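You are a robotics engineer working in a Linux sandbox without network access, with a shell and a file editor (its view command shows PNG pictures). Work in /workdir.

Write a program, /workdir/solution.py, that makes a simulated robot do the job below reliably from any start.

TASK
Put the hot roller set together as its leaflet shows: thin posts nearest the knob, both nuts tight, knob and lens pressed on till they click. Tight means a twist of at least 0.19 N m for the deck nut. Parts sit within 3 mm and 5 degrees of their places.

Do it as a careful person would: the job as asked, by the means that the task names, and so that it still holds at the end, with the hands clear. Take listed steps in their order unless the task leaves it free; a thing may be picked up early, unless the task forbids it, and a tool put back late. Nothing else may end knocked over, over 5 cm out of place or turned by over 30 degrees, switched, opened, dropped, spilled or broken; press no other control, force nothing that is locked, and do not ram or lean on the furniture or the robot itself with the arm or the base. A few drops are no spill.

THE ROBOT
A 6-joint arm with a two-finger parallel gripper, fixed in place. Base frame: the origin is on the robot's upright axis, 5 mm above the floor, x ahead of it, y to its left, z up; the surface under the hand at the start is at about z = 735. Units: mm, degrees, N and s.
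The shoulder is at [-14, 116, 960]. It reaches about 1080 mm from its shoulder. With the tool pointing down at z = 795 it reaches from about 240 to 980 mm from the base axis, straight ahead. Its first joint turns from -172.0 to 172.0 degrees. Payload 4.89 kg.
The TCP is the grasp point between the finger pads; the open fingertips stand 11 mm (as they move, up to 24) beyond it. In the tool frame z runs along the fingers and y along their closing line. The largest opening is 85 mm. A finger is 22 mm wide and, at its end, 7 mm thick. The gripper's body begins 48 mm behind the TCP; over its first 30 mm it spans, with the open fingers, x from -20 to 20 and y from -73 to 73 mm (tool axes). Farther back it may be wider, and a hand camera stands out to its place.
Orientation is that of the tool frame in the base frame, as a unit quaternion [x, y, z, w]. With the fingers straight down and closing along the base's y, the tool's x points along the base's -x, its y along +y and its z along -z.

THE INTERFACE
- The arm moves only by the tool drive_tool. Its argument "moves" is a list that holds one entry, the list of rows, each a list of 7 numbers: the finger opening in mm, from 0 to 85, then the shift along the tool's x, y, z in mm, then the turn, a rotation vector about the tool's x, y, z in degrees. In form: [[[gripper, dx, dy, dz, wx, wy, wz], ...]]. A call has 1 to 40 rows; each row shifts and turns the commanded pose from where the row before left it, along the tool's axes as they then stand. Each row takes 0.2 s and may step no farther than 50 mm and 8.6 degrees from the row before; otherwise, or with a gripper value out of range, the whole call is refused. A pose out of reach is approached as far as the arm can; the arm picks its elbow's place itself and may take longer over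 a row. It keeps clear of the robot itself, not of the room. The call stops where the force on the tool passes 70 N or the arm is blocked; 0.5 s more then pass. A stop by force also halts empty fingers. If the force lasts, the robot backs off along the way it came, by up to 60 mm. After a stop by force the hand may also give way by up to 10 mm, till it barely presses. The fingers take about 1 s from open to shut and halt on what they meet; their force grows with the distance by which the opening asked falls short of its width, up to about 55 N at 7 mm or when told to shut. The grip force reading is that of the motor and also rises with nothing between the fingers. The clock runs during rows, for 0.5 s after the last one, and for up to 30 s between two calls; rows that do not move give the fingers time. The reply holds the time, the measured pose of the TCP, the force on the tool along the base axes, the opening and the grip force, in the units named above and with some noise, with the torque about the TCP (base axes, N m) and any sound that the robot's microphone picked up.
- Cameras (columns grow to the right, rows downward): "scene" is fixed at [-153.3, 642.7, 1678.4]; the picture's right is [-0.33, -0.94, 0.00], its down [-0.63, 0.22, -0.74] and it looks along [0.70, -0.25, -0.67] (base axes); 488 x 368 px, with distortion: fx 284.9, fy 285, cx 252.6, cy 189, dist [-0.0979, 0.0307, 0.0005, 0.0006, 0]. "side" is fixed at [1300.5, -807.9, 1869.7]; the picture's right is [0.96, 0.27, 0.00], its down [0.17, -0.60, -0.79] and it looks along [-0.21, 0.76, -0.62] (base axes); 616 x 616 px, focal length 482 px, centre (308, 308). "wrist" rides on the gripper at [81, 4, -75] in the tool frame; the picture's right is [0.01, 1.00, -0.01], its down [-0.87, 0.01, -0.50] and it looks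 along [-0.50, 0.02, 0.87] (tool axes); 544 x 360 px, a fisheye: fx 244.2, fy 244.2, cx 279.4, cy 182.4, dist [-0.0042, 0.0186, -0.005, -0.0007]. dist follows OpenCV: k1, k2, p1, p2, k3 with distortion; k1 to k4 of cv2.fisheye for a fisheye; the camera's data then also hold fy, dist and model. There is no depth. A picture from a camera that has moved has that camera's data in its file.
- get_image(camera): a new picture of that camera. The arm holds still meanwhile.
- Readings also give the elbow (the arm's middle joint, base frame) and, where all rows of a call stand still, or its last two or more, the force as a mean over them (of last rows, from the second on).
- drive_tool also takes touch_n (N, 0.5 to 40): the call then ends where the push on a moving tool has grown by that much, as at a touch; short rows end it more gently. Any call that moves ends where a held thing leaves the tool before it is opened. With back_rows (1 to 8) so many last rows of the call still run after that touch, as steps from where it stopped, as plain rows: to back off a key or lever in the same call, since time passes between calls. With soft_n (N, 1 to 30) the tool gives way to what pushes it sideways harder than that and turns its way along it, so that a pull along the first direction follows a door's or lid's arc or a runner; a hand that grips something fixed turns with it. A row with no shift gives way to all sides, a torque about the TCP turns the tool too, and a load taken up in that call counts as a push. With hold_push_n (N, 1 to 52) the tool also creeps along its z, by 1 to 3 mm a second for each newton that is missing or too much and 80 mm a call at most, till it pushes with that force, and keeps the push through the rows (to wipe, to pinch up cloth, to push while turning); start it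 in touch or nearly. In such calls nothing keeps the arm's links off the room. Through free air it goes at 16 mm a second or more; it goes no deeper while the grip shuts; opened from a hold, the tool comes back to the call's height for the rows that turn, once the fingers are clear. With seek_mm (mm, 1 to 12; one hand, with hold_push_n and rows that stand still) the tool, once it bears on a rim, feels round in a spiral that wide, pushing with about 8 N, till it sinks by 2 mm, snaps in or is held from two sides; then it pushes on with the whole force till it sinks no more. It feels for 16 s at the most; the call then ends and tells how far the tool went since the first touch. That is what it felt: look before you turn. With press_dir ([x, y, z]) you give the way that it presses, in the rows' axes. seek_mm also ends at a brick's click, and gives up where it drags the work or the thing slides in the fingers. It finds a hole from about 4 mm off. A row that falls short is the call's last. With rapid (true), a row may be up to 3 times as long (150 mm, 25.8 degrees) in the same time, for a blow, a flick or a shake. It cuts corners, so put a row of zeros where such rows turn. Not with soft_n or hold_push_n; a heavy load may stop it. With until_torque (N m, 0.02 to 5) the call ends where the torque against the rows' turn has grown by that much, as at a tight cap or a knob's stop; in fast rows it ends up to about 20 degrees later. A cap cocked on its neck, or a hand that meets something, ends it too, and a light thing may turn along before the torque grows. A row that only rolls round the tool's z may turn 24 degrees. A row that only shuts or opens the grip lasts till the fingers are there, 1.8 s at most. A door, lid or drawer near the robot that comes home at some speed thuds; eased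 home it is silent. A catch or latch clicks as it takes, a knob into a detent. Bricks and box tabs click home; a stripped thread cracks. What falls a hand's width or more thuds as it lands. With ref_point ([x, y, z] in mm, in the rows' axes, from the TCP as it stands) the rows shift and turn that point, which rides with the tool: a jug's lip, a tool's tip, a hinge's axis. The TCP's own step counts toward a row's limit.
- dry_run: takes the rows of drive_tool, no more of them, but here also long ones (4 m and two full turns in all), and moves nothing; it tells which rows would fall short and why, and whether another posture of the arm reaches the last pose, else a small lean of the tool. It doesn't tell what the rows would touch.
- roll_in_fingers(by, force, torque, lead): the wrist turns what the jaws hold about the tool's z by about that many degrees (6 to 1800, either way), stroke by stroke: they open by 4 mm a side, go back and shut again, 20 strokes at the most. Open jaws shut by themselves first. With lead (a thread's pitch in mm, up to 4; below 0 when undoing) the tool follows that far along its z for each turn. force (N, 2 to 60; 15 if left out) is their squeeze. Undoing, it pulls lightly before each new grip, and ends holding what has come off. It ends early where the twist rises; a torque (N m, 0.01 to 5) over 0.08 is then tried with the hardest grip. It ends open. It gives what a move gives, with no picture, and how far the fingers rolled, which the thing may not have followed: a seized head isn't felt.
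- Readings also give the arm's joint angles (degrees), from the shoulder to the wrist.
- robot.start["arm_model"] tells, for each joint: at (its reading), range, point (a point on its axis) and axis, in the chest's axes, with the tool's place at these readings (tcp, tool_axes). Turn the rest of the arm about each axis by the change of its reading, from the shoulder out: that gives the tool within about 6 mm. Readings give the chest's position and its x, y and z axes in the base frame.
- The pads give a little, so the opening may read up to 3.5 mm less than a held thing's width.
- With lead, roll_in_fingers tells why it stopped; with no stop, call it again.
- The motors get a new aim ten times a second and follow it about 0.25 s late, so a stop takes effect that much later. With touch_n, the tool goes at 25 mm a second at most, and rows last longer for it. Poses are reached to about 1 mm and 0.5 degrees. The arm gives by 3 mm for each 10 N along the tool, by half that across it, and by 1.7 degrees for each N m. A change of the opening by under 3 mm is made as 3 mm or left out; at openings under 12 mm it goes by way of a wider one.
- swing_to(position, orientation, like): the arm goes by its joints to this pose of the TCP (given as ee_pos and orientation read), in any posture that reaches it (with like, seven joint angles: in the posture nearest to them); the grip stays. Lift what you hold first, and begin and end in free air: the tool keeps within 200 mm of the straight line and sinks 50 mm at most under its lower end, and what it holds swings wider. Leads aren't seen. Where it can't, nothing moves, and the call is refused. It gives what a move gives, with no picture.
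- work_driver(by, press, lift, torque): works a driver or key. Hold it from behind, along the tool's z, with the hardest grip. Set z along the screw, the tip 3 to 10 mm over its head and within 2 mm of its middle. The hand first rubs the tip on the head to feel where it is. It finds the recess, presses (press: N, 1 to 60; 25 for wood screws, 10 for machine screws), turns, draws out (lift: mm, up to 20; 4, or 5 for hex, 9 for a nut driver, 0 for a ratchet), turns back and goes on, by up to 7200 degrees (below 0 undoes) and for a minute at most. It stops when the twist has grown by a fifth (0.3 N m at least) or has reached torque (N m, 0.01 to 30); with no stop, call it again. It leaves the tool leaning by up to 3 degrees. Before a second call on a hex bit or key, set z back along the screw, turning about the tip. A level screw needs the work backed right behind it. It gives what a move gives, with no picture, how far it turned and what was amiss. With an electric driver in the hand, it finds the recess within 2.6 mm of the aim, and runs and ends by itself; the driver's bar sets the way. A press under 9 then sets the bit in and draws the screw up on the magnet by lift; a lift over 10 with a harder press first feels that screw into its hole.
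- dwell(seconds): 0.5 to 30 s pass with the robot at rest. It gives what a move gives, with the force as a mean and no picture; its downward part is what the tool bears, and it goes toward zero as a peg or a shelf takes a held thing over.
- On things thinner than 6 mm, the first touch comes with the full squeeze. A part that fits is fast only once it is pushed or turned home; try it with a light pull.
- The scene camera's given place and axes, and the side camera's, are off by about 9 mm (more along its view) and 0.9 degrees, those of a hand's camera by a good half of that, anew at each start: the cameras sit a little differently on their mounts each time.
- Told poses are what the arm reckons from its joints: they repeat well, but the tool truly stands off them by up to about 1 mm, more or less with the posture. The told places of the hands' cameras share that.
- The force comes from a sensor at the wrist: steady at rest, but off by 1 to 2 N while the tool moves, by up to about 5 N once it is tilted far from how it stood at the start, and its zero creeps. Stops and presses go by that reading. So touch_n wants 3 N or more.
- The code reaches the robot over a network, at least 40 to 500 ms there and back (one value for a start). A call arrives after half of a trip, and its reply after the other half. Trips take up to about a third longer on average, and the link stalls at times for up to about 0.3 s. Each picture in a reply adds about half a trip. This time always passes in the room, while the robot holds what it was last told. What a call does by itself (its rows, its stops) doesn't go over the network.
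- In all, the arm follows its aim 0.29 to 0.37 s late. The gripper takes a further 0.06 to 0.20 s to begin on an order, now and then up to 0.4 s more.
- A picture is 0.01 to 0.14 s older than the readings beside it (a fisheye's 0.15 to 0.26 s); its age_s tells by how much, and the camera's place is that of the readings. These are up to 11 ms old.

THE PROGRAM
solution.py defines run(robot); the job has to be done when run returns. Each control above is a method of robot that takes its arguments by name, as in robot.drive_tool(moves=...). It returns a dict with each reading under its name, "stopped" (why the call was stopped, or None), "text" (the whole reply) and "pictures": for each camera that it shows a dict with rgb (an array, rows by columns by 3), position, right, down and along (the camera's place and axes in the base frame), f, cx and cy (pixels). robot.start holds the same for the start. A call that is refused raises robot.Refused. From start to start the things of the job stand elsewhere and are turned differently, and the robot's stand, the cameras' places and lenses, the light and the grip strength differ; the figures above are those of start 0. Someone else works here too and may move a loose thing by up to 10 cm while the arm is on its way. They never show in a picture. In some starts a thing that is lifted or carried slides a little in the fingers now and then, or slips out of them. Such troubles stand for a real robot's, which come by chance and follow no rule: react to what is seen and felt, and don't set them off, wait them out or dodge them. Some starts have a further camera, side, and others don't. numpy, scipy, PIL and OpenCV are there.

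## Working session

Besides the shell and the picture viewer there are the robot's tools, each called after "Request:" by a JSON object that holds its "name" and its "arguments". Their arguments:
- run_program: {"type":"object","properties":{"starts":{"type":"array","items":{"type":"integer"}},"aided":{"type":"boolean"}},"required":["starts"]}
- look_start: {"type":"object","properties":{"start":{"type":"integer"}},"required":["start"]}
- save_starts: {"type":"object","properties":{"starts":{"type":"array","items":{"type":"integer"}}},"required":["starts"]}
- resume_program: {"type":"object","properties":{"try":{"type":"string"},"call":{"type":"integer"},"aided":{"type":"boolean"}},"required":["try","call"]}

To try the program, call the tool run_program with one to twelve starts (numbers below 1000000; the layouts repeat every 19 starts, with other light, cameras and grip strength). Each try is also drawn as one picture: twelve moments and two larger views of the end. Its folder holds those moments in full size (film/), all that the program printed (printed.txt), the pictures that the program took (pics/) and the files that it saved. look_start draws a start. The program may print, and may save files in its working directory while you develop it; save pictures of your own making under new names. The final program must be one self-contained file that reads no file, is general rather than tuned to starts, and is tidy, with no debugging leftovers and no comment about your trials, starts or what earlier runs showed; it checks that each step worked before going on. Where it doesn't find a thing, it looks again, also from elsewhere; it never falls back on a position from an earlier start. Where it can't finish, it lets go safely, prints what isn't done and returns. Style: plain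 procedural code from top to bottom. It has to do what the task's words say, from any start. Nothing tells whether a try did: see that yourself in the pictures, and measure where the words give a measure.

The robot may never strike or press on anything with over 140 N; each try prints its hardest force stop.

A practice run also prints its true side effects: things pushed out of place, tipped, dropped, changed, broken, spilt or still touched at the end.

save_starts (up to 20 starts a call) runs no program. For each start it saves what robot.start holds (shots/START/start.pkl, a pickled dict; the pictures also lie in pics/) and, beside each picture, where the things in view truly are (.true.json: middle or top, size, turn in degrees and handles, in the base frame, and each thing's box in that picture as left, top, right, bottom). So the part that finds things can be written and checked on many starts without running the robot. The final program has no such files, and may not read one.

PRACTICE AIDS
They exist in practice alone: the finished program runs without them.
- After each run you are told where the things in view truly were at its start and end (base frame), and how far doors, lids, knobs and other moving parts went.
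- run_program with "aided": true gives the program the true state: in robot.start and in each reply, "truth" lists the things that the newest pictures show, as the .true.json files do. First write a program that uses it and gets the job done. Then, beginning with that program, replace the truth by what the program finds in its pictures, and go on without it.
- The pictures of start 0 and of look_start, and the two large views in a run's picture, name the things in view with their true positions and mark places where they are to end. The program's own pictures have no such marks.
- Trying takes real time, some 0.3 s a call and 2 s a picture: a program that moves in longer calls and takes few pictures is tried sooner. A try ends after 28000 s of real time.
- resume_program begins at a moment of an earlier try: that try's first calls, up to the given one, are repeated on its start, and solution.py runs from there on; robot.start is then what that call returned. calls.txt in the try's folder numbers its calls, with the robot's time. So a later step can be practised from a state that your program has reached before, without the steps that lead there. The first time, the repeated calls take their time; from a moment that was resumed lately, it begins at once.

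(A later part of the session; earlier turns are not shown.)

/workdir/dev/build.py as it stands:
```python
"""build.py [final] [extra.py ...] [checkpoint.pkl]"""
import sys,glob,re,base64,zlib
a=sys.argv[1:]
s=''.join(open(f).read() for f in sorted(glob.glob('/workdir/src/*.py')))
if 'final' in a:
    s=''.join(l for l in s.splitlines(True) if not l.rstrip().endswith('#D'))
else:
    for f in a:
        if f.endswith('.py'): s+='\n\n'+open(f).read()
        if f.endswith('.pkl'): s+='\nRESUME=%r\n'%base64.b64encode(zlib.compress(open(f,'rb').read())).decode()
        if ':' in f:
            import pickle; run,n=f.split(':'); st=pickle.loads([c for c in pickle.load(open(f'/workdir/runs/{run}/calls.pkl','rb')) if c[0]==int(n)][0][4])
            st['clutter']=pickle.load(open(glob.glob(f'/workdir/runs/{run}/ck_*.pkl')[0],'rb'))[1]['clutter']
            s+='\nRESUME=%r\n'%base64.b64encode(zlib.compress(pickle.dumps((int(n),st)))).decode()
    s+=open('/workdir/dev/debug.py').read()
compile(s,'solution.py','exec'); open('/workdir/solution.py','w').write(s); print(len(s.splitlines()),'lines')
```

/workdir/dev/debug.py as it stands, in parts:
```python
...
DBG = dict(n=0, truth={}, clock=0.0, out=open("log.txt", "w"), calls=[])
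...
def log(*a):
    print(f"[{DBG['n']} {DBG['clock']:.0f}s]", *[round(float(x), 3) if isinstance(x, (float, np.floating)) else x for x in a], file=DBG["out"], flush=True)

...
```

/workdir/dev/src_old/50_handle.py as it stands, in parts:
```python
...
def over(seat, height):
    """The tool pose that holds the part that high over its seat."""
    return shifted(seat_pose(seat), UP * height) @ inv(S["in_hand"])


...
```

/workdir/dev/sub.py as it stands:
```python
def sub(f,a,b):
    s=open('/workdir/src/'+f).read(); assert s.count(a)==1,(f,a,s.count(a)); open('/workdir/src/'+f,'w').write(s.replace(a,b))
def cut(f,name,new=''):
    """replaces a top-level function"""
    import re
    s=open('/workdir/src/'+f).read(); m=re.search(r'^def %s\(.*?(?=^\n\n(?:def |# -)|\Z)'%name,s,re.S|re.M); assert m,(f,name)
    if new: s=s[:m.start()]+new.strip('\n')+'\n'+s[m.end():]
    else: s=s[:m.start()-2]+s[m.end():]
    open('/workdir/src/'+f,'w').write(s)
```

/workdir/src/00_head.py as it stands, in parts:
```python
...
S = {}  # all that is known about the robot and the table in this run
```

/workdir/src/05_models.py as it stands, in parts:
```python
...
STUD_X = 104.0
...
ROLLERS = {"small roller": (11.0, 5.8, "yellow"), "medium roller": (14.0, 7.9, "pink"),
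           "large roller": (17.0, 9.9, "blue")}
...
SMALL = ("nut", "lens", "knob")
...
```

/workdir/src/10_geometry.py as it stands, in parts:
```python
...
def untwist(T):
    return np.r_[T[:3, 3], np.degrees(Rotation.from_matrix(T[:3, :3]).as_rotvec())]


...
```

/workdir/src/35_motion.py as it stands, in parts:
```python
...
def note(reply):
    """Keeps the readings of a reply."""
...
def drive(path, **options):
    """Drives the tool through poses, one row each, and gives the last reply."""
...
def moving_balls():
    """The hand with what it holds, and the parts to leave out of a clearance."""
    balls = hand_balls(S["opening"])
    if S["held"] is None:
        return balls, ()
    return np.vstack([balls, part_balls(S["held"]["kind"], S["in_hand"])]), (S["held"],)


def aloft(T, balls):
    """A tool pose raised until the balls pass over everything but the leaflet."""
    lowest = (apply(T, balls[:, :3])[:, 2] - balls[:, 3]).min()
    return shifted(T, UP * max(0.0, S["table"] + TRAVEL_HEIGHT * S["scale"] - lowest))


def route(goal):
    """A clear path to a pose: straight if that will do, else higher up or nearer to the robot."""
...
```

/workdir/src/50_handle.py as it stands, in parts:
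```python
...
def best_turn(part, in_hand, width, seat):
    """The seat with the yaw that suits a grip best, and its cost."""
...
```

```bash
            best = min(best, (cost + best_turn(part, in_hand, width, seat)[1], way), key=lambda entry: entry[0])
    log("plan", kind, len(ways), best[0], best[1] and (180 - tilt_of(best[1][1]), best[1][3] - best[1][2]))  #D
    return best[1]


def free_spots(part):
    """Roomy places on the table near a part, within easy reach."""
    grid = floor_grid(S["shoulder"], 860, 20)
    radius = np.linalg.norm((grid - S["shoulder"])[..., :2], axis=-1)
    room = np.minimum(room_at(grid + 3 * UP, [part]), table_margin(grid))
    score = (200 + np.minimum(room, 110 if is_round(part["kind"]) else 150) - np.maximum(abs(radius - 600) - 150, 0) / 2
             - np.linalg.norm((grid - part["pose"][:3, 3])[..., :2], axis=-1) / 12)
    return [grid[at] for at in peaks(score * (room > 35) * (radius > 330) * (radius < 860), 3, 0, 6)]


def rest_leans(kind, in_hand):
    """Leans of the hand at which the held part could rest on the table, with its tilt then."""
    found = []
    for quarter in (0, 90, 180, 270):
        lean = wrap(np.degrees(np.arctan2(in_hand[0, 2], in_hand[2, 2])) + quarter) if abs(in_hand[1, 2]) < 0.7 else 0
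        tilt = round(tilt_of(pose(axes=hand_axes(0, lean)) @ in_hand) / 90) * 90
        if abs(lean) < 58 and (tilt == 0 or kind not in ("deck", "lid")):
            found.append((tilt, lean))
    return sorted(set(found))


def best_rest(part, in_hand, width, lean, spots):
    """The best tool pose that sets the held part on the table with the hand at this lean, or None."""
    kind = part["kind"]
    edge = part_balls(kind, in_hand)[:, :3]
    tips = [(x, 0, tip_depth(width)) for x in (-11, 11)]
    best = (np.inf, None)
    for rank, spot in enumerate(spots):
        for yaw in range(0, 360, 20):
            tool = pose(axes=hand_axes(yaw, lean))
            centre = middle(kind, tool @ in_hand)
            tool = shifted(tool, spot - (*centre[:2], apply(tool, np.vstack([edge, tips]))[:, 2].min()))
            feet = apply(tool, edge) * (1, 1, 0) + UP * (S["table"] + 3)
            room = np.minimum(room_at(feet, [part]), table_margin(feet) + 15).min()
            if room > 18 and rank < best[0]:
                facing = (tool @ in_hand)[:3, 2] @ unit((spot - S["shoulder"]) * (1, 1, 0))
                cost = approach_cost(part, tool[None], [tool @ in_hand], width + RELEASE)[0]
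                best = min(best, (cost + rank + 200 / room + 3 * facing, tool), key=lambda entry: entry[0])
    return best[1]


def way_round(part, ways):
    """The grip that sets a part down nearest to upright on a free spot, or None."""
    spots, tried = free_spots(part), set()
    options = [(way[0] + tilt / 2, lean, in_hand, way) for way in ways
               for in_hand in [right_way_up(part["kind"], inv(way[1]))] for tilt, lean in rest_leans(part["kind"], in_hand)]
    for cost, lean, in_hand, way in sorted(options, key=lambda option: option[0]):
        if round(lean) not in tried and best_rest(part, in_hand, way[2], lean, spots) is not None:
            log("way round", part["kind"], cost, "pick lean", 180 - tilt_of(part["pose"] @ way[1]), "put lean", lean, way[2:])  #D
            return way
        tried.add(round(lean))
    return None


def measure_held(pic):
    """Measures how the part sits in the fingers, where it may have slid or swung; tells how sure that is."""
    part, tool = S["held"], pic["tool"]
    kind, before = part["kind"], pic["tool"] @ S["in_hand"]
    pads = tool @ pose((0, 0, tip_depth(S["width"]) - 8))
    starts = []
    for swing in np.arange(-20, 21, 4 if is_round(kind) else 2):
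        slid = [pads @ pose((x, 0, z), turn((0, 1, 0), swing)) @ inv(pads) @ before
                for z in range(-6, 15) for x in range(-8, 9)]
        score = edge_match(kind, slid, [pic])
        starts.append((score.max(), slid[score.argmax()]))
    starts = [before] + [T for _, T in sorted(starts, key=lambda start: -start[0])[:3]]
    results = [assess(kind, T, [pic], (2, 0.7, 2, 0.3, 3, 2), about=pads, spans=(4, 3, 2, 1.5, 1)) for T in starts]
    change = lambda T: np.abs(untwist(inv(pads) @ T @ inv(before) @ pads)[:5]).sum()
    T, sure = max(results, key=lambda result: result[1] - min(change(result[0]) / 100, 0.1))
    log("held", kind, round(sure, 2), untwist(inv(pads) @ T @ inv(before) @ pads), "tilt", round(tilt_of(T), 2), off(kind, T), round(results[0][1], 2))  #D
    if sure > 0.25:
        S["in_hand"] = inv(tool) @ T
    part["pose"] = tool @ S["in_hand"]
    return sure


def pick(part, way):
    """Looks whether the part is still there, grips it and lifts it."""
    kind, (_, tool, width, opening) = part["kind"], way
    S["grip"] = 85.0
    go(hover(part["pose"] @ tool))
    if not relocate(part, [look()]):
        forget(part)
        raise RuntimeError(f"the {kind} is not where it was")
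    S["grip"], goal = opening, part["pose"] @ tool
    move(goal @ pose((0, 0, -45)))
    move(goal, touch_n=6)
    if np.linalg.norm(S["tool"][:3, 3] - goal[:3, 3]) > 4:
        raise RuntimeError(f"the fingers met something at the {kind}")
    set_grip(0)
    log("gripped", S["opening"], width, untwist(inv(goal) @ S["tool"]))  #D
    if not max(width - 3.7, 0.8) < S["opening"] < width + 2.5:
        forget(part)
        raise RuntimeError(f"the fingers missed the {kind}")
    S.update(held=part, width=width, in_hand=right_way_up(kind, inv(S["tool"]) @ part["pose"]), taken_at=S["tool"])
    move(aloft(shifted(S["tool"], 10 * UP), moving_balls()[0]), 0.6)
    if measure_held(look()) < 0.25:
        raise RuntimeError(f"the {kind} sits badly in the fingers")


def let_go():
    """Opens the fingers a little and draws the hand back."""
    S["held"] = None
    set_grip(S["opening"] + RELEASE)
    move(hover(S["tool"]), 0.6)


def lower(goal):
    """Lowers the held part onto the table by touch and lets go of it."""
    part = S["held"]
    go(aloft(goal, moving_balls()[0]))
    move(shifted(goal, 25 * UP), 0.6)
    move(shifted(goal, 4 * UP), touch_n=4)
    if S["tool"][2, 3] < goal[2, 3] + 5:
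        move(shifted(goal, -3 * UP), 0.04, touch_n=3)
    part["pose"] = S["tool"] @ S["in_hand"]
    log("lowered", part["kind"], S["tool"][2, 3] - goal[2, 3], "low", apply(sized(part["pose"]), hull(part["kind"]))[:, 2].min() - S["table"], "tilt", tilt_of(part["pose"]))  #D
    part["pose"][2, 3] -= apply(sized(part["pose"]), hull(part["kind"]))[:, 2].min() - S["table"]
    let_go()


def put_down():
    """Sets the held part on a free spot, as near to upright as the grip allows; else where it was taken."""
    part = S["held"]
    spots = free_spots(part)
    rests = (best_rest(part, S["in_hand"], S["width"], lean, spots) for _, lean in rest_leans(part["kind"], S["in_hand"]))
    lower(next((tool for tool in rests if tool is not None), S["taken_at"]))
E
cat > src/60_steps.py <<'E'


# ------------------------------------------------------ the steps of the job

def over(seat, height):
    """The tool pose that holds the part that high over its seat."""
    return shifted(seat_pose(seat), UP * height) @ inv(S["in_hand"])


def standoff(seat):
    """How high the held part is over its seat."""
    return (inv(seat_pose(seat)) @ S["tool"] @ S["in_hand"])[2, 3]


def push(force, rows=4, **options):
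    """Presses straight down with a force, then eases off again."""
    down = [round(float(v), 3) for v in -UP @ S["tool"][:3, :3]]
    if down[2] < 0.995:
        options["press_dir"] = down
    drive([S["tool"]] * rows, hold_push_n=force, **options)
    drive([shifted(S["tool"], UP * GIVE * max(0.0, S["force"][2] - 1))])


def aim():
    """Measures the held part and the case in one picture."""
    pic = look()
    measure_held(pic)
    if not measure_case([pic]):
        find_case()


def set_in(seat, entry, rest):
    """Lowers the held part by touch from the height of its entry to where it should come to rest."""
    part = S["held"]
    entry, rest = entry * S["scale"], rest * S["scale"]
    for height in (None, entry + 12):
        seat, cost = best_turn(part, S["in_hand"], S["width"], seat) if height is None else (seat, 0)
        if cost == np.inf:
            raise RuntimeError(f"this grip doesn't take the {part['kind']} to its place")
        go(aloft(over(seat, entry + 22), moving_balls()[0]) if height is None else over(seat, height))
        aim()
    for attempt in range(3):
        if attempt:
            move(over(seat, entry + 12), 0.4)
            aim()
        if approach_cost(part, over(seat, rest)[None], [seat_pose(seat)], S["width"])[0] == np.inf:
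            break
        go(over(seat, entry + 3))
        move(over(seat, rest - 4), 0.08, touch_n=4)
        log("touch", standoff(seat) - rest)  #D
        if standoff(seat) > rest + 1.5:
            push(7)
            log("pushed", standoff(seat) - rest)  #D
        if standoff(seat) > rest + 2:
            push(8, seek_mm=3)
            log("sought", standoff(seat) - rest)  #D
        if standoff(seat) < rest - 3.3 and not S["clicked"]:
            break
        if standoff(seat) < rest + (25 if part["kind"] in ROLLERS else 2):
            part["pose"] = shifted(seat_pose(seat), UP * rest)
            return let_go()
    raise RuntimeError(f"the {part['kind']} did not go into its place")


def inspect(part, seat):
    """Measures a part at its seat from above; gives how high over it the part sits."""
    kind = part["kind"]
    set_grip(85)
    pic = look()
    measure_case([pic])
    screens = screens_for(part, part["pose"])
    starts = [shifted(seat_pose(seat), UP * height) @ flat_pose(0, 0, 0, yaw_of(part["pose"]) - yaw_of(S["case"]))
              for height in (0, 3, 7)]
    T, sure = max((assess(kind, T, [pic], (0.7, 0.7, 3, 2, 2, 2), screens) for T in starts), key=lambda r: r[1])
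    offset = (inv(seat_pose(seat)) @ T)[:3, 3]
    log("INSPECT", kind, round(sure, 2), offset, round(tilt_of(T), 1), off(kind, T))  #D
    if sure < 0.3 or np.hypot(*offset[:2]) > 3 or tilt_of(T) > 5:
        forget(part)
        raise RuntimeError(f"the {kind} doesn't sit in its place")
    part["pose"] = T
    return offset[2]


def spin(angle, step, **options):
    """Rolls the hand clockwise about its own axis, once the fingers have moved."""
    count = max(1, int(np.ceil(abs(angle) / step)))
    return drive([S["tool"] @ flat_pose(0, 0, 0, angle * i / count) for i in range(count + 1)], **options)


def tighten(part, seat):
    """Runs a nut down its stud stroke by stroke and tightens it; tells whether it got tight."""
    width = holds("nut")[0][4] * S["scale"]
    around = lambda yaw: pose(seat_pose(seat)[:3, 3] + UP * (6 * S["scale"] + tip_depth(width)), hand_axes(yaw))
    yaws = solve_arm(around(0))[0][5] + np.arange(-165, 166, 5)
    room = clearance(np.array([around(yaw) for yaw in yaws]), hand_balls(width + 6), [part])
    _, last, first = max((min(room[a:b + 1].min(), 2.5) * 45 + yaws[b] - yaws[a] - abs(a + b - len(yaws)) / 10, a, b)
                         for a in range(len(yaws)) for b in range(a + 6, min(a + 31, len(yaws))))
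    begin, stroke = around(yaws[first]), yaws[first] - yaws[last]
    height, torque = part["pose"][2, 3] - seat_pose(seat)[2, 3], 0.0
    log("arc", stroke, room[last:first + 1].min(), height)  #D
    S["grip"] = width + 8
    go(hover(begin))
    move(shifted(begin, 22 * UP))
    if move(begin, touch_n=6)["stopped"]:
        raise RuntimeError("the fingers met something at the nut")
    for _ in range(int(2900 / stroke)):
        free = move(begin)["moment"][2]
        S["grip"] = width - 4
        stopped = spin(stroke, 14 if height > 1.8 else 7, until_torque=0.12)["stopped"]
        height -= THREAD_LEAD * stroke / 360
        if S["opening"] < width - 3.6:
            break
        torque = set_grip(0)["moment"][2] - free if stopped else 0.0
        for _ in range(12 if stopped else 0):
            if torque < TIGHT:
                torque = drive([S["tool"] @ flat_pose(0, 0, 0, 2.5)] * 2)["moment"][2] - free
        if torque >= TIGHT:
            break
        S["grip"] = width + 6
        spin(solve_arm(begin)[0][5] - solve_arm(S["tool"])[0][5], 22)
    log("TIGHT", torque, height)  #D
    let_go()
    return torque >= TIGHT


def press_home(part, seat):
    """Presses on a cap with the shut fingers, harder each time; tells whether it clicked."""
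    top = seat_pose(seat)[:3, 3] + 2 * middle(part["kind"], np.eye(4))
    yaws = yaw_of(S["tool"]) + 180 + np.arange(0, 360, 15)
    tools = np.array([pose(top, hand_axes(yaw, lean)) @ pose((0, 0, -tip_depth(0))) for lean in (0, 8) for yaw in yaws])
    costs = approach_cost(part, tools, [part["pose"]] * len(tools), 0)
    goal = tools[(costs + np.abs(solve_arm(tools)[0][:, 5] - solve_arm(S["tool"])[0][5]) / 40).argmin()]
    if costs.min() == np.inf:
        return False
    set_grip(0)
    go(shifted(goal, 15 * UP))
    move(shifted(goal, -2 * UP), 0.06, touch_n=4)
    for force in (20, 36, 52):
        if not S["clicked"]:
            push(force, 12)
    if not S["clicked"]:
        drive([shifted(S["tool"], -UP * GIVE * force) for force in (*range(8, 65, 8), 64, 64, 64, 32, 0)])
    move(hover(goal))
    return S["clicked"]


def at_seat(part, seat, rest):
    """Whether a part stands at a seat already, fastened or not."""
    local = inv(seat_pose(seat)) @ right_way_up(part["kind"], pose(axes=hand_axes(0)) @ part["pose"] * 1)
    return False
E
python3 - <<'E'
exec(open('/workdir/dev/sub.py').read())
cut('60_steps.py','at_seat','''
def at_seat(part, seat, rest):
    """Whether a part stands at a seat already, fastened or not."""
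    local = inv(seat_pose(seat)) @ part["pose"]
    askew = 0 if is_round(part["kind"]) else abs(wrap(yaw_of(local), 360 if part["kind"] == "deck" else 90))
    return np.hypot(*local[:2, 3]) < 2.5 and local[2, 3] < rest * S["scale"] + 2 and max(tilt_of(local), askew) < 5


def do_step(kind, seat, entry, rest):
    """Brings a step forward: finds its part, sets it upright within reach, or puts it in and fastens it."""
    loose = [part for part in S["parts"] if part["kind"] == kind and part["seat"] is None]
    if not loose:
        return search_table()
    part = min(loose, key=lambda part: gap(part["pose"], seat_pose(seat)) + 1000 * part.get("out of reach", 0))
    S["clicked"], S["busy at"] = False, part["pose"][:3, 3]
    if at_seat(part, seat, rest):
        go(best_view(middle(kind, part["pose"]), middle(kind, part["pose"]) + (0, 60, 220)))
    else:
        ways = ways_to_pick(part)
        direct = direct_way(part, ways, seat)
        way = direct or way_round(part, ways)
        if way is None:
            part["out of reach"] = part.get("out of reach", 0) + 1
            raise RuntimeError(f"the fingers can't get at the {kind}")
        pick(part, way)
        if direct is None:
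            return put_down()
        S["clicked"] = False
        set_in(seat, entry, rest)
    height = inspect(part, seat)
    if kind == "nut" or kind in SMALL and not S["clicked"]:
        if not (tighten(part, seat) if kind == "nut" else press_home(part, seat)):
            raise RuntimeError(f"the {kind} did not get fast")
        height = inspect(part, seat)
    if height > 2.5:
        raise RuntimeError(f"the {kind} is not all the way down")
    part["seat"] = seat
''')
E
cat > src/90_run.py <<'E'


def open_steps():
    return [step for step in STEPS if not any(part["seat"] == step[1] and part["kind"] == step[0] for part in S["parts"])]


def free_hand():
    """Sets down what the hand holds and lifts it clear."""
    if S["held"] is not None:
        move(aloft(S["tool"], moving_balls()[0]), 0.4)
        put_down()
    else:
        set_grip(S["opening"] + RELEASE * (S["grip"] < S["opening"] - 2))
    if aloft(S["tool"], hand_balls(S["opening"]))[2, 3] > S["tool"][2, 3] + 5:
        move(aloft(hover(S["tool"]), hand_balls(85)), 0.6)


def assemble():
    """Works through the leaflet's steps; after a mishap it frees the hand and looks at what has changed."""
    tries, mishap_at = {}, None
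    while open_steps():
        step = open_steps()[0]
        tries[step] = tries.get(step, 0) + 1
        if tries[step] > TRIES:
            raise RuntimeError(f"gave up on the {step[0]}")
        try:
            if mishap_at is not None:
                free_hand()
                search_near(mishap_at)
                mishap_at = None
            do_step(*open_steps()[0])
        except (RuntimeError, S["robot"].Refused) as trouble:
            print(f"Looking again: {trouble}.")
            log("TROUBLE", trouble)  #D
            mishap_at = S["tool"][:3, 3]


def begin(robot):
    S.clear()
    S.update(robot=robot, mount_error=np.eye(4), scale=1.0, table=ROUGH_TABLE_Z, parts=[], held=None, grip=85.0,
             clicked=False)
    note(robot.start)
    read_arm_model(robot.start["arm_model"])
    picture(robot.start["pictures"]["wrist"], True)


def run(robot):
    begin(robot)
    for stage in ((survey, assemble), (free_hand,)):
        try:
            for action in stage:
                action()
        except (RuntimeError, robot.Refused) as trouble:
            print(f"Stopped: {trouble}.")
            log("STOPPED", trouble)  #D
    left = [step[0] for step in open_steps()]
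    print("Not done: " + ", ".join(left) + "." if left else "The hot roller set is put together.")
    log("LEFT", left)  #D
E
sed -i 's/S\["clicked"\], S\["busy at"\] = False, part\["pose"\]\[:3, 3\]/S["clicked"] = False/' src/60_steps.py
cat > dev/t3.py <<'E'
exec(open('/workdir/dev/env.py').read())
# offline planning on recorded surveys
for ck in sys.argv[1:]:
    S.clear(); S.update(L(f'/workdir/runs/{ck}/ck_survey.pkl')[1]); print(ck,len(S['parts']),S['outline'])
    for kind,seat,entry,rest in STEPS:
        t=time.time(); part=min([p for p in S['parts'] if p['kind']==kind and p['seat'] is None],key=lambda p:gap(p['pose'],seat_pose(seat)))
        ways=ways_to_pick(part); d=direct_way(part,ways,seat)
        if d is None: way_round(part,ways)
        if kind in('thin heater','nut','lens','knob') or seat[0]==0 and kind in ROLLERS:
            keep=part['pose']
            for tilt in (90,180) if kind in SMALL else (90,):
                T=keep@pose(axes=turn((1,0,0),97)) if kind in HEATERS else pose(keep[:3,3],turn(UP,np.random.rand()*360)@turn((0,1,0),tilt))
                T=shifted(T,keep[:3,3]-middle(kind,T)); T[2,3]-=apply(sized(T),hull(kind))[:,2].min()-S['table']; part['pose']=T
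                w=ways_to_pick(part); print('   tilt',tilt,len(w),end=' '); r=way_round(part,w)
                if r is None: print('NONE')
        part['seat'],part['pose']=seat,seat_pose(seat); print('   %.1fs'%(time.time()-t))
E
python3 dev/t3.py 010_start4
```

```text
010_start4 18 ((704.8451538085938, -251.06640625), (1402.832763671875, 793.3261108398438), 82.87498474121094)
plan thin heater 647 5.475 (np.float64(0.0), np.float64(13.0))
   tilt 90 9 way round thin heater 54.638 pick lean 13.0 put lean 20.0 (np.float64(10.057974832295894), np.float64(23.057974832295894))
   6.2s
plan medium heater 585 5.692 (np.float64(0.0), np.float64(13.0))
   4.7s
plan thick heater 652 5.428 (np.float64(0.0), np.float64(13.0))
   3.1s
plan deck 59 10.066 (np.float64(0.0), np.float64(13.0))
   0.7s
plan nut 143 11.595 (np.float64(8.537736562175269e-07), np.float64(13.0))
   tilt 90 5 way round nut 58.017 pick lean 20.0 put lean -20.0 (np.float64(27.156532047198915), np.float64(40.156532047198915))
   tilt 180 82 way round nut 56.868 pick lean 35.0 put lean -55.0 (np.float64(27.156532047198915), np.float64(40.156532047198915))
   8.6s
plan nut 224 11.444 (np.float64(8.537736562175269e-07), np.float64(13.0))
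   tilt 90 17 way round nut 13.185 pick lean 35.0 put lean -55.0 (np.float64(27.156532047198915), np.float64(40.156532047198915))
   tilt 180 128 way round nut 56.97 pick lean 35.0 put lean -55.0 (np.float64(27.156532047198915), np.float64(40.156532047198915))
   10.8s
plan large roller 204 6.038 (np.float64(8.537736562175269e-07), np.float64(13.0))
   1.9s
plan large roller 233 6.169 (np.float64(8.537736562175269e-07), np.float64(13.0))
   tilt 90 14 way round large roller 10.677 pick lean 35.0 put lean 55.0 (np.float64(34.19711442980604), np.float64(47.19711442980604))
   3.1s
plan large roller 216 6.119 (np.float64(0.0), np.float64(13.0))
   1.9s
plan medium roller 243 5.943 (np.float64(0.0), np.float64(13.0))
   2.0s
plan medium roller 227 6.38 (np.float64(0.0), np.float64(13.0))
   tilt 90 34 way round medium roller 12.457 pick lean 35.0 put lean 55.0 (np.float64(28.162329530428508), np.float64(41.16232953042851))
   2.9s
plan medium roller 223 6.314 (np.float64(0.0), np.float64(13.0))
   2.7s
plan small roller 228 6.237 (np.float64(8.537736562175269e-07), np.float64(12.999999999999996))
   2.9s
plan small roller 226 6.504 (np.float64(0.0), np.float64(12.999999999999996))
   tilt 90 24 way round small roller 12.284 pick lean 35.0 put lean -55.0 (np.float64(22.12754463105097), np.float64(35.12754463105097))
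   4.2s
plan small roller 196 6.452 (np.float64(0.0), np.float64(12.999999999999996))
   2.9s
plan lens 239 13.046 (np.float64(8.537736562175269e-07), np.float64(13.0))
   tilt 90 17 way round lens 12.512 pick lean 35.0 put lean -55.0 (np.float64(15.690440738381596), np.float64(28.690440738381596))
   tilt 180 142 way round lens 59.714 pick lean 35.0 put lean -55.0 (np.float64(15.690440738381596), np.float64(28.690440738381596))
   19.9s
plan knob 240 12.109 (np.float64(8.537736562175269e-07), np.float64(13.0))
   tilt 90 9 way round knob 11.892 pick lean 35.0 put lean -55.0 (np.float64(25.748415570677494), np.float64(38.748415570677494))
   tilt 180 144 way round knob 56.842 pick lean 35.0 put lean -55.0 (np.float64(25.748415570677494), np.float64(38.748415570677494))
   15.5s
plan lid 96 11.263 (np.float64(7.9999999999920135), np.float64(12.999999999999996))
   1.4s
```

```bash
cd /workdir && python3 - <<'E'
exec(open('/workdir/dev/sub.py').read())
sub('50_handle.py','''        if abs(lean) < 58 and (tilt == 0 or kind not in ("deck", "lid")):
            found.append((tilt, lean))
''','''        for short in (0, 7) if abs(lean) > 30 else (0,):
            if abs(lean) - short < 58 and (tilt == 0 or kind not in ("deck", "lid")):
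                found.append((tilt + short, lean - np.copysign(short, lean)))
''')
E
cat > dev/drop.py <<'E'
DROP = dict(rng=None, done=set(), p=lambda kind: 1.0)
plain_set_in = set_in
def set_in(seat, entry, rest):
    kind = S['held']['kind']
    if DROP['rng'] is None: DROP['rng'] = np.random.default_rng(int(S['table'] * 1e6) % 100000)
    rng = DROP['rng']
    if (kind, seat) not in DROP['done'] and rng.random() < DROP['p'](kind):
        DROP['done'].add((kind, seat))
        st, cost = best_turn(S['held'], S['in_hand'], S['width'], seat)
        path = route(aloft(over(st, entry + 22), moving_balls()[0]))
        k = int(rng.integers(0, max(1, len(path) - 1))); path = (path + path[-1:] * 3)[:k + 3]
        rows = [[round(float(v), 4) for v in (0 if i < k else min(85, S['width'] + 25), *untwist(inv(A) @ B))] for i, (A, B) in enumerate(zip([S["tool"], *path], path))]
        log('FORCED DROP', kind, k)
        note(S['robot'].drive_tool(moves=[rows[:34] + [[0] * 7] * 5])); drive([S['tool']])
    DROP['done'].add((kind, seat))
    return plain_set_in(seat, entry, rest)
E
cat > dev/short.py <<'E'
STEPS = [s for s in STEPS if s[0] in ('lens', 'knob')] + [s for s in STEPS if s[0] not in ('lens', 'knob') and not (s[0] in ROLLERS and s[1][0] != 0) and s[1][0] != STUD_X]
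def tighten(part, seat):
    DBG['skip'] = 1; return True
plain_inspect = inspect
def inspect(part, seat):
    return 0 if DBG.pop('skip', 0) else plain_inspect(part, seat)
DROP['p'] = lambda kind: 1.0 if kind in SMALL else 0.5
E
python3 dev/build.py dev/drop.py dev/short.py
```

```text
1850 lines
```

Request:
{"name": "run_program", "arguments": {"starts": [13,14,15,16,17,18], "aided": true}}

```text
start 13: the program ran to its end; ended at 326 s after 155 calls; force stops 4, the hardest at 70 N; side effects: none; picture: runs/012_start13/film.png
truly, at the start (base frame, mm): roller case middle [586.0, 399.0, 771.0], turned 44.0 degrees; thin post heater middle [319.0, 480.0, 778.0], turned -32.0 degrees; small hot roller middle [459.0, 188.0, 775.0], turned -142.0 degrees; small hot roller middle [651.0, 112.0, 775.0], turned -136.0 degrees; small hot roller middle [424.0, 243.0, 775.0], turned 60.0 degrees; medium post heater middle [374.0, 535.0, 778.0], turned -44.0 degrees; medium hot roller middle [628.0, 202.0, 775.0], turned -101.0 degrees; medium hot roller middle [757.0, 278.0, 775.0], turned -180.0 degrees; medium hot roller middle [736.0, 222.0, 775.0], turned -10.0 degrees; thick post heater middle [461.0, 641.0, 778.0], turned 30.0 degrees; large hot roller middle [520.0, 174.0, 775.0], turned 11.0 degrees; large hot roller middle [849.0, 28.0, 775.0], turned 70.0 degrees; large hot roller middle [534.0, -26.0, 775.0], turned 41.0 degrees; roller deck middle [928.0, 263.0, 757.0], turned -137.0 degrees; roller lid middle [386.0, 771.0, 793.0], turned 136.0 degrees; deck nut middle [193.0, 581.0, 753.0], turned 59.0 degrees
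truly, at the end (base frame, mm): roller case middle [586.0, 399.0, 771.0], turned 44.0 degrees; thin post heater middle [319.0, 480.0, 778.0], turned -32.0 degrees; small hot roller middle [459.0, 188.0, 775.0], turned -142.0 degrees; small hot roller middle [651.0, 112.0, 775.0], turned -136.0 degrees; small hot roller middle [425.0, 242.0, 775.0], turned 59.0 degrees; medium post heater middle [374.0, 535.0, 778.0], turned -44.0 degrees; medium hot roller middle [628.0, 202.0, 775.0], turned -101.0 degrees; medium hot roller middle [757.0, 278.0, 775.0], turned -180.0 degrees; medium hot roller middle [736.0, 222.0, 775.0], turned -10.0 degrees; thick post heater middle [461.0, 641.0, 778.0], turned 30.0 degrees; large hot roller middle [520.0, 174.0, 775.0], turned 11.0 degrees; large hot roller middle [849.0, 28.0, 775.0], turned 70.0 degrees; large hot roller middle [534.0, -26.0, 775.0], turned 41.0 degrees; roller deck middle [928.0, 263.0, 757.0], turned -137.0 degrees; roller lid middle [386.0, 771.0, 793.0], turned 136.0 degrees; deck nut middle [193.0, 581.0, 753.0], turned 59.0 degrees
Looking again: the lens slipped.
Stopped: gave up on the lens.
Not done: lens, knob, thin heater, medium heater, thick heater, deck, nut, large roller, medium roller, small roller, lid.

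start 14: the program ran to its end; ended at 258 s after 115 calls; force stops 0; side effects: none; picture: runs/012_start14/film.png
truly, at the start (base frame, mm): roller case middle [476.0, 444.0, 768.0], turned -54.0 degrees; thin post heater middle [267.0, 334.0, 774.0], turned -53.0 degrees; small hot roller middle [709.0, 90.0, 772.0], turned -33.0 degrees; small hot roller middle [520.0, 248.0, 772.0], turned -144.0 degrees; small hot roller middle [550.0, 139.0, 772.0], turned 158.0 degrees; medium post heater middle [161.0, 514.0, 774.0], turned 32.0 degrees; medium hot roller middle [752.0, 115.0, 772.0], turned 97.0 degrees; medium hot roller middle [567.0, 25.0, 772.0], turned -4.0 degrees; medium hot roller middle [613.0, 341.0, 772.0], turned 134.0 degrees; thick post heater middle [275.0, 592.0, 774.0], turned -20.0 degrees; large hot roller middle [445.0, 190.0, 772.0], turned -19.0 degrees; large hot roller middle [696.0, 34.0, 772.0], turned -15.0 degrees; large hot roller middle [698.0, 198.0, 772.0], turned -156.0 degrees; roller deck middle [883.0, 257.0, 755.0], turned -131.0 degrees; roller lid middle [418.0, 812.0, 788.0], turned -110.0 degrees; deck nut middle [65.0, 540.0, 751.0], turned 36.0 degrees
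truly, at the end (base frame, mm): roller case middle [476.0, 444.0, 768.0], turned -54.0 degrees; thin post heater middle [267.0, 334.0, 774.0], turned -53.0 degrees; small hot roller middle [709.0, 90.0, 772.0], turned -33.0 degrees; small hot roller middle [520.0, 248.0, 772.0], turned -144.0 degrees; small hot roller middle [550.0, 139.0, 772.0], turned 158.0 degrees; medium post heater middle [161.0, 514.0, 774.0], turned 32.0 degrees; medium hot roller middle [752.0, 115.0, 772.0], turned 97.0 degrees; medium hot roller middle [567.0, 25.0, 772.0], turned -4.0 degrees; medium hot roller middle [613.0, 341.0, 772.0], turned 134.0 degrees; thick post heater middle [275.0, 592.0, 774.0], turned -20.0 degrees; large hot roller middle [445.0, 190.0, 772.0], turned -19.0 degrees; large hot roller middle [696.0, 34.0, 772.0], turned -15.0 degrees; large hot roller middle [698.0, 198.0, 772.0], turned -156.0 degrees; roller deck middle [883.0, 257.0, 755.0], turned -131.0 degrees; roller lid middle [418.0, 812.0, 788.0], turned -110.0 degrees; deck nut middle [65.0, 540.0, 751.0], turned 36.0 degrees
Looking again: the lens slipped.
Looking again: the fingers can't get at the lens.
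Looking again: the fingers can't get at the lens.
Looking again: the fingers can't get at the lens.
Looking again: the fingers can't get at the lens.
Looking again: the fingers can't get at the lens.
Looking again: the fingers can't get at the lens.
Looking again: the fingers can't get at the lens.
Looking again: the fingers can't get at the lens.
Stopped: gave up on the lens.
Not done: lens, knob, thin heater, medium heater, thick heater, deck, nut, large roller, medium roller, small roller, lid.

start 15: the program ran to its end; ended at 274 s after 115 calls; force stops 0; side effects: hr lens was dropped, not set down; picture: runs/012_start15/film.png
truly, at the start (base frame, mm): roller case middle [669.0, -352.0, 770.0], turned -121.0 degrees; thin post heater middle [633.0, -52.0, 777.0], turned 89.0 degrees; small hot roller middle [340.0, -543.0, 774.0], turned -23.0 degrees; small hot roller middle [502.0, -323.0, 774.0], turned -97.0 degrees; small hot roller middle [295.0, -497.0, 774.0], turned 48.0 degrees; medium post heater middle [858.0, -139.0, 777.0], turned 33.0 degrees; medium hot roller middle [451.0, -497.0, 774.0], turned -78.0 degrees; medium hot roller middle [589.0, -605.0, 774.0], turned -139.0 degrees; medium hot roller middle [637.0, -516.0, 774.0], turned 108.0 degrees; thick post heater middle [748.0, -112.0, 777.0], turned -172.0 degrees; large hot roller middle [301.0, -409.0, 774.0], turned 179.0 degrees; large hot roller middle [491.0, -232.0, 774.0], turned 156.0 degrees; large hot roller middle [581.0, -515.0, 774.0], turned -152.0 degrees; roller deck middle [555.0, -738.0, 756.0], turned 142.0 degrees; roller lid middle [1047.0, -230.0, 791.0], turned 39.0 degrees; deck nut middle [704.0, 42.0, 753.0], turned 56.0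 degrees
truly, at the end (base frame, mm): roller case middle [669.0, -352.0, 770.0], turned -121.0 degrees; thin post heater middle [633.0, -52.0, 777.0], turned 89.0 degrees; small hot roller middle [340.0, -543.0, 774.0], turned -23.0 degrees; small hot roller middle [502.0, -323.0, 774.0], turned -97.0 degrees; small hot roller middle [295.0, -497.0, 774.0], turned 48.0 degrees; medium post heater middle [858.0, -139.0, 777.0], turned 33.0 degrees; medium hot roller middle [451.0, -497.0, 774.0], turned -78.0 degrees; medium hot roller middle [589.0, -605.0, 774.0], turned -139.0 degrees; medium hot roller middle [637.0, -516.0, 774.0], turned 108.0 degrees; thick post heater middle [748.0, -112.0, 777.0], turned -172.0 degrees; large hot roller middle [301.0, -409.0, 774.0], turned 179.0 degrees; large hot roller middle [491.0, -232.0, 774.0], turned 156.0 degrees; large hot roller middle [581.0, -515.0, 774.0], turned -152.0 degrees; roller deck middle [555.0, -738.0, 756.0], turned 142.0 degrees; roller lid middle [1047.0, -230.0, 791.0], turned 39.0 degrees; deck nut middle [704.0, 42.0, 753.0], turned 56.0 degrees
Looking again: the lens slipped.
Looking again: the fingers can't get at the lens.
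Looking again: the fingers can't get at the lens.
Looking again: the fingers can't get at the lens.
Looking again: the fingers can't get at the lens.
Looking again: the fingers can't get at the lens.
Looking again: the fingers can't get at the lens.
Looking again: the fingers can't get at the lens.
Looking again: the fingers can't get at the lens.
Stopped: gave up on the lens.
Not done: lens, knob, thin heater, medium heater, thick heater, deck, nut, large roller, medium roller, small roller, lid.

start 16: the program ran to its end; ended at 456 s after 225 calls; force stops 0; side effects: none; picture: runs/012_start16/film.png
truly, at the start (base frame, mm): roller case middle [685.0, 74.0, 767.0], turned -81.0 degrees; thin post heater middle [509.0, 276.0, 773.0], turned 98.0 degrees; small hot roller middle [381.0, -21.0, 770.0], turned -61.0 degrees; small hot roller middle [355.0, -98.0, 770.0], turned -75.0 degrees; small hot roller middle [723.0, -130.0, 770.0], turned -49.0 degrees; medium post heater middle [373.0, 271.0, 773.0], turned 73.0 degrees; medium hot roller middle [695.0, -267.0, 770.0], turned 179.0 degrees; medium hot roller middle [459.0, -366.0, 770.0], turned 100.0 degrees; medium hot roller middle [504.0, 73.0, 770.0], turned -96.0 degrees; thick post heater middle [631.0, 404.0, 773.0], turned 77.0 degrees; large hot roller middle [668.0, -401.0, 770.0], turned -81.0 degrees; large hot roller middle [571.0, -282.0, 770.0], turned 165.0 degrees; large hot roller middle [566.0, -143.0, 770.0], turned -36.0 degrees; roller deck middle [852.0, -250.0, 753.0], turned -65.0 degrees; roller lid middle [892.0, 422.0, 786.0], turned -99.0 degrees; deck nut middle [808.0, -77.0, 750.0], turned 165.0 degrees
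truly, at the end (base frame, mm): roller case middle [685.0, 74.0, 767.0], turned -81.0 degrees; thin post heater middle [509.0, 276.0, 773.0], turned 98.0 degrees; small hot roller middle [381.0, -21.0, 770.0], turned -61.0 degrees; small hot roller middle [355.0, -98.0, 770.0], turned -75.0 degrees; small hot roller middle [723.0, -130.0, 770.0], turned -49.0 degrees; medium post heater middle [373.0, 271.0, 773.0], turned 73.0 degrees; medium hot roller middle [695.0, -267.0, 770.0], turned 179.0 degrees; medium hot roller middle [459.0, -366.0, 770.0], turned 100.0 degrees; medium hot roller middle [504.0, 73.0, 770.0], turned -96.0 degrees; thick post heater middle [631.0, 404.0, 773.0], turned 77.0 degrees; large hot roller middle [668.0, -401.0, 770.0], turned -81.0 degrees; large hot roller middle [571.0, -282.0, 770.0], turned 165.0 degrees; large hot roller middle [566.0, -143.0, 770.0], turned -36.0 degrees; roller deck middle [852.0, -250.0, 753.0], turned -65.0 degrees; roller lid middle [892.0, 422.0, 786.0], turned -99.0 degrees; deck nut middle [808.0, -77.0, 750.0], turned 165.0 degrees
Looking again: the lens slipped.
Looking again: the knob slipped.
Stopped: gave up on the knob.
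Not done: knob, thin heater, medium heater, thick heater, deck, nut, large roller, medium roller, small roller, lid.

start 17: the program ran to its end; ended at 1402 s after 643 calls; force stops 0; side effects: none; picture: runs/012_start17/film.png
truly, at the start (base frame, mm): roller case middle [433.0, 528.0, 764.0], turned -43.0 degrees; thin post heater middle [1.0, 590.0, 770.0], turned 88.0 degrees; small hot roller middle [625.0, 220.0, 767.0], turned 24.0 degrees; small hot roller middle [626.0, 587.0, 767.0], turned -103.0 degrees; small hot roller middle [560.0, 369.0, 767.0], turned 13.0 degrees; medium post heater middle [205.0, 623.0, 770.0], turned 9.0 degrees; medium hot roller middle [482.0, 182.0, 767.0], turned 85.0 degrees; medium hot roller middle [360.0, 193.0, 767.0], turned 156.0 degrees; medium hot roller middle [335.0, 376.0, 767.0], turned -177.0 degrees; thick post heater middle [282.0, 696.0, 770.0], turned -2.0 degrees; large hot roller middle [493.0, 333.0, 767.0], turned 158.0 degrees; large hot roller middle [296.0, 406.0, 767.0], turned -72.0 degrees; large hot roller middle [437.0, 202.0, 767.0], turned -108.0 degrees; roller deck middle [776.0, 352.0, 750.0], turned -43.0 degrees; roller lid middle [365.0, 943.0, 784.0], turned -143.0 degrees; deck nut middle [93.0, 431.0, 746.0], turned 112.0 degrees
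truly, at the end (base frame, mm): roller case middle [434.0, 521.0, 764.0], turned -42.0 degrees; thin post heater middle [413.0, 498.0, 784.0], turned 138.0 degrees; small hot roller middle [625.0, 220.0, 767.0], turned 24.0 degrees; small hot roller middle [626.0, 587.0, 767.0], turned -103.0 degrees; small hot roller middle [560.0, 369.0, 767.0], turned 13.0 degrees; medium post heater middle [448.0, 538.0, 784.0], turned -42.0 degrees; medium hot roller middle [482.0, 182.0, 767.0], turned 85.0 degrees; medium hot roller middle [360.0, 193.0, 767.0], turned 156.0 degrees; medium hot roller middle [335.0, 376.0, 767.0], turned -177.0 degrees; thick post heater middle [484.0, 577.0, 784.0], turned -42.0 degrees; large hot roller middle [493.0, 333.0, 767.0], turned 158.0 degrees; large hot roller middle [296.0, 406.0, 767.0], turned -72.0 degrees; large hot roller middle [437.0, 202.0, 767.0], turned -108.0 degrees; roller deck middle [448.0, 538.0, 777.0], turned -42.0 degrees; roller lid middle [365.0, 943.0, 784.0], turned -143.0 degrees; deck nut middle [93.0, 431.0, 746.0], turned 112.0 degrees
Looking again: the lens slipped.
Looking again: the knob slipped.
Looking again: the medium heater slipped.
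Looking again: the nut slipped.
Looking again: the nut did not go into its place.
Looking again: the nut did not go into its place.
Looking again: the nut did not go into its place.
Looking again: the nut did not go into its place.
Looking again: the nut did not go into its place.
Looking again: the nut did not go into its place.
Looking again: the nut did not go into its place.
Looking again: the nut did not go into its place.
Stopped: gave up on the nut.
Not done: nut, large roller, medium roller, small roller, lid.

start 18: the program ran to its end; ended at 1454 s after 750 calls; force stops 0; side effects: none; picture: runs/012_start18/film.png
truly, at the start (base frame, mm): roller case middle [405.0, 639.0, 772.0], turned -50.0 degrees; thin post heater middle [93.0, 516.0, 779.0], turned 153.0 degrees; small hot roller middle [325.0, 424.0, 776.0], turned -49.0 degrees; small hot roller middle [549.0, 523.0, 776.0], turned 151.0 degrees; small hot roller middle [746.0, 262.0, 776.0], turned 165.0 degrees; medium post heater middle [112.0, 841.0, 779.0], turned 41.0 degrees; medium hot roller middle [540.0, 390.0, 776.0], turned 81.0 degrees; medium hot roller middle [514.0, 167.0, 776.0], turned 150.0 degrees; medium hot roller middle [599.0, 583.0, 776.0], turned -116.0 degrees; thick post heater middle [280.0, 736.0, 779.0], turned -136.0 degrees; large hot roller middle [485.0, 303.0, 776.0], turned -39.0 degrees; large hot roller middle [478.0, 380.0, 776.0], turned 2.0 degrees; large hot roller middle [654.0, 544.0, 776.0], turned 63.0 degrees; roller deck middle [849.0, 480.0, 759.0], turned 37.0 degrees; roller lid middle [290.0, 948.0, 792.0], turned -55.0 degrees; deck nut middle [33.0, 647.0, 756.0], turned 87.0 degrees
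truly, at the end (base frame, mm): 
Looking again: the lens slipped.
Looking again: the knob slipped.
Looking again: the medium heater slipped.
Looking again: the deck slipped.
Looking again: the nut slipped.
Looking again: the large roller slipped.
Looking again: the medium roller slipped.
Looking again: the medium roller slipped.
Looking again: the small roller slipped.
Looking again: the small roller slipped.
Looking again: the lid slipped.
Looking again: the lid slipped.
Looking again: the lid slipped.
The hot roller set is put together.
```

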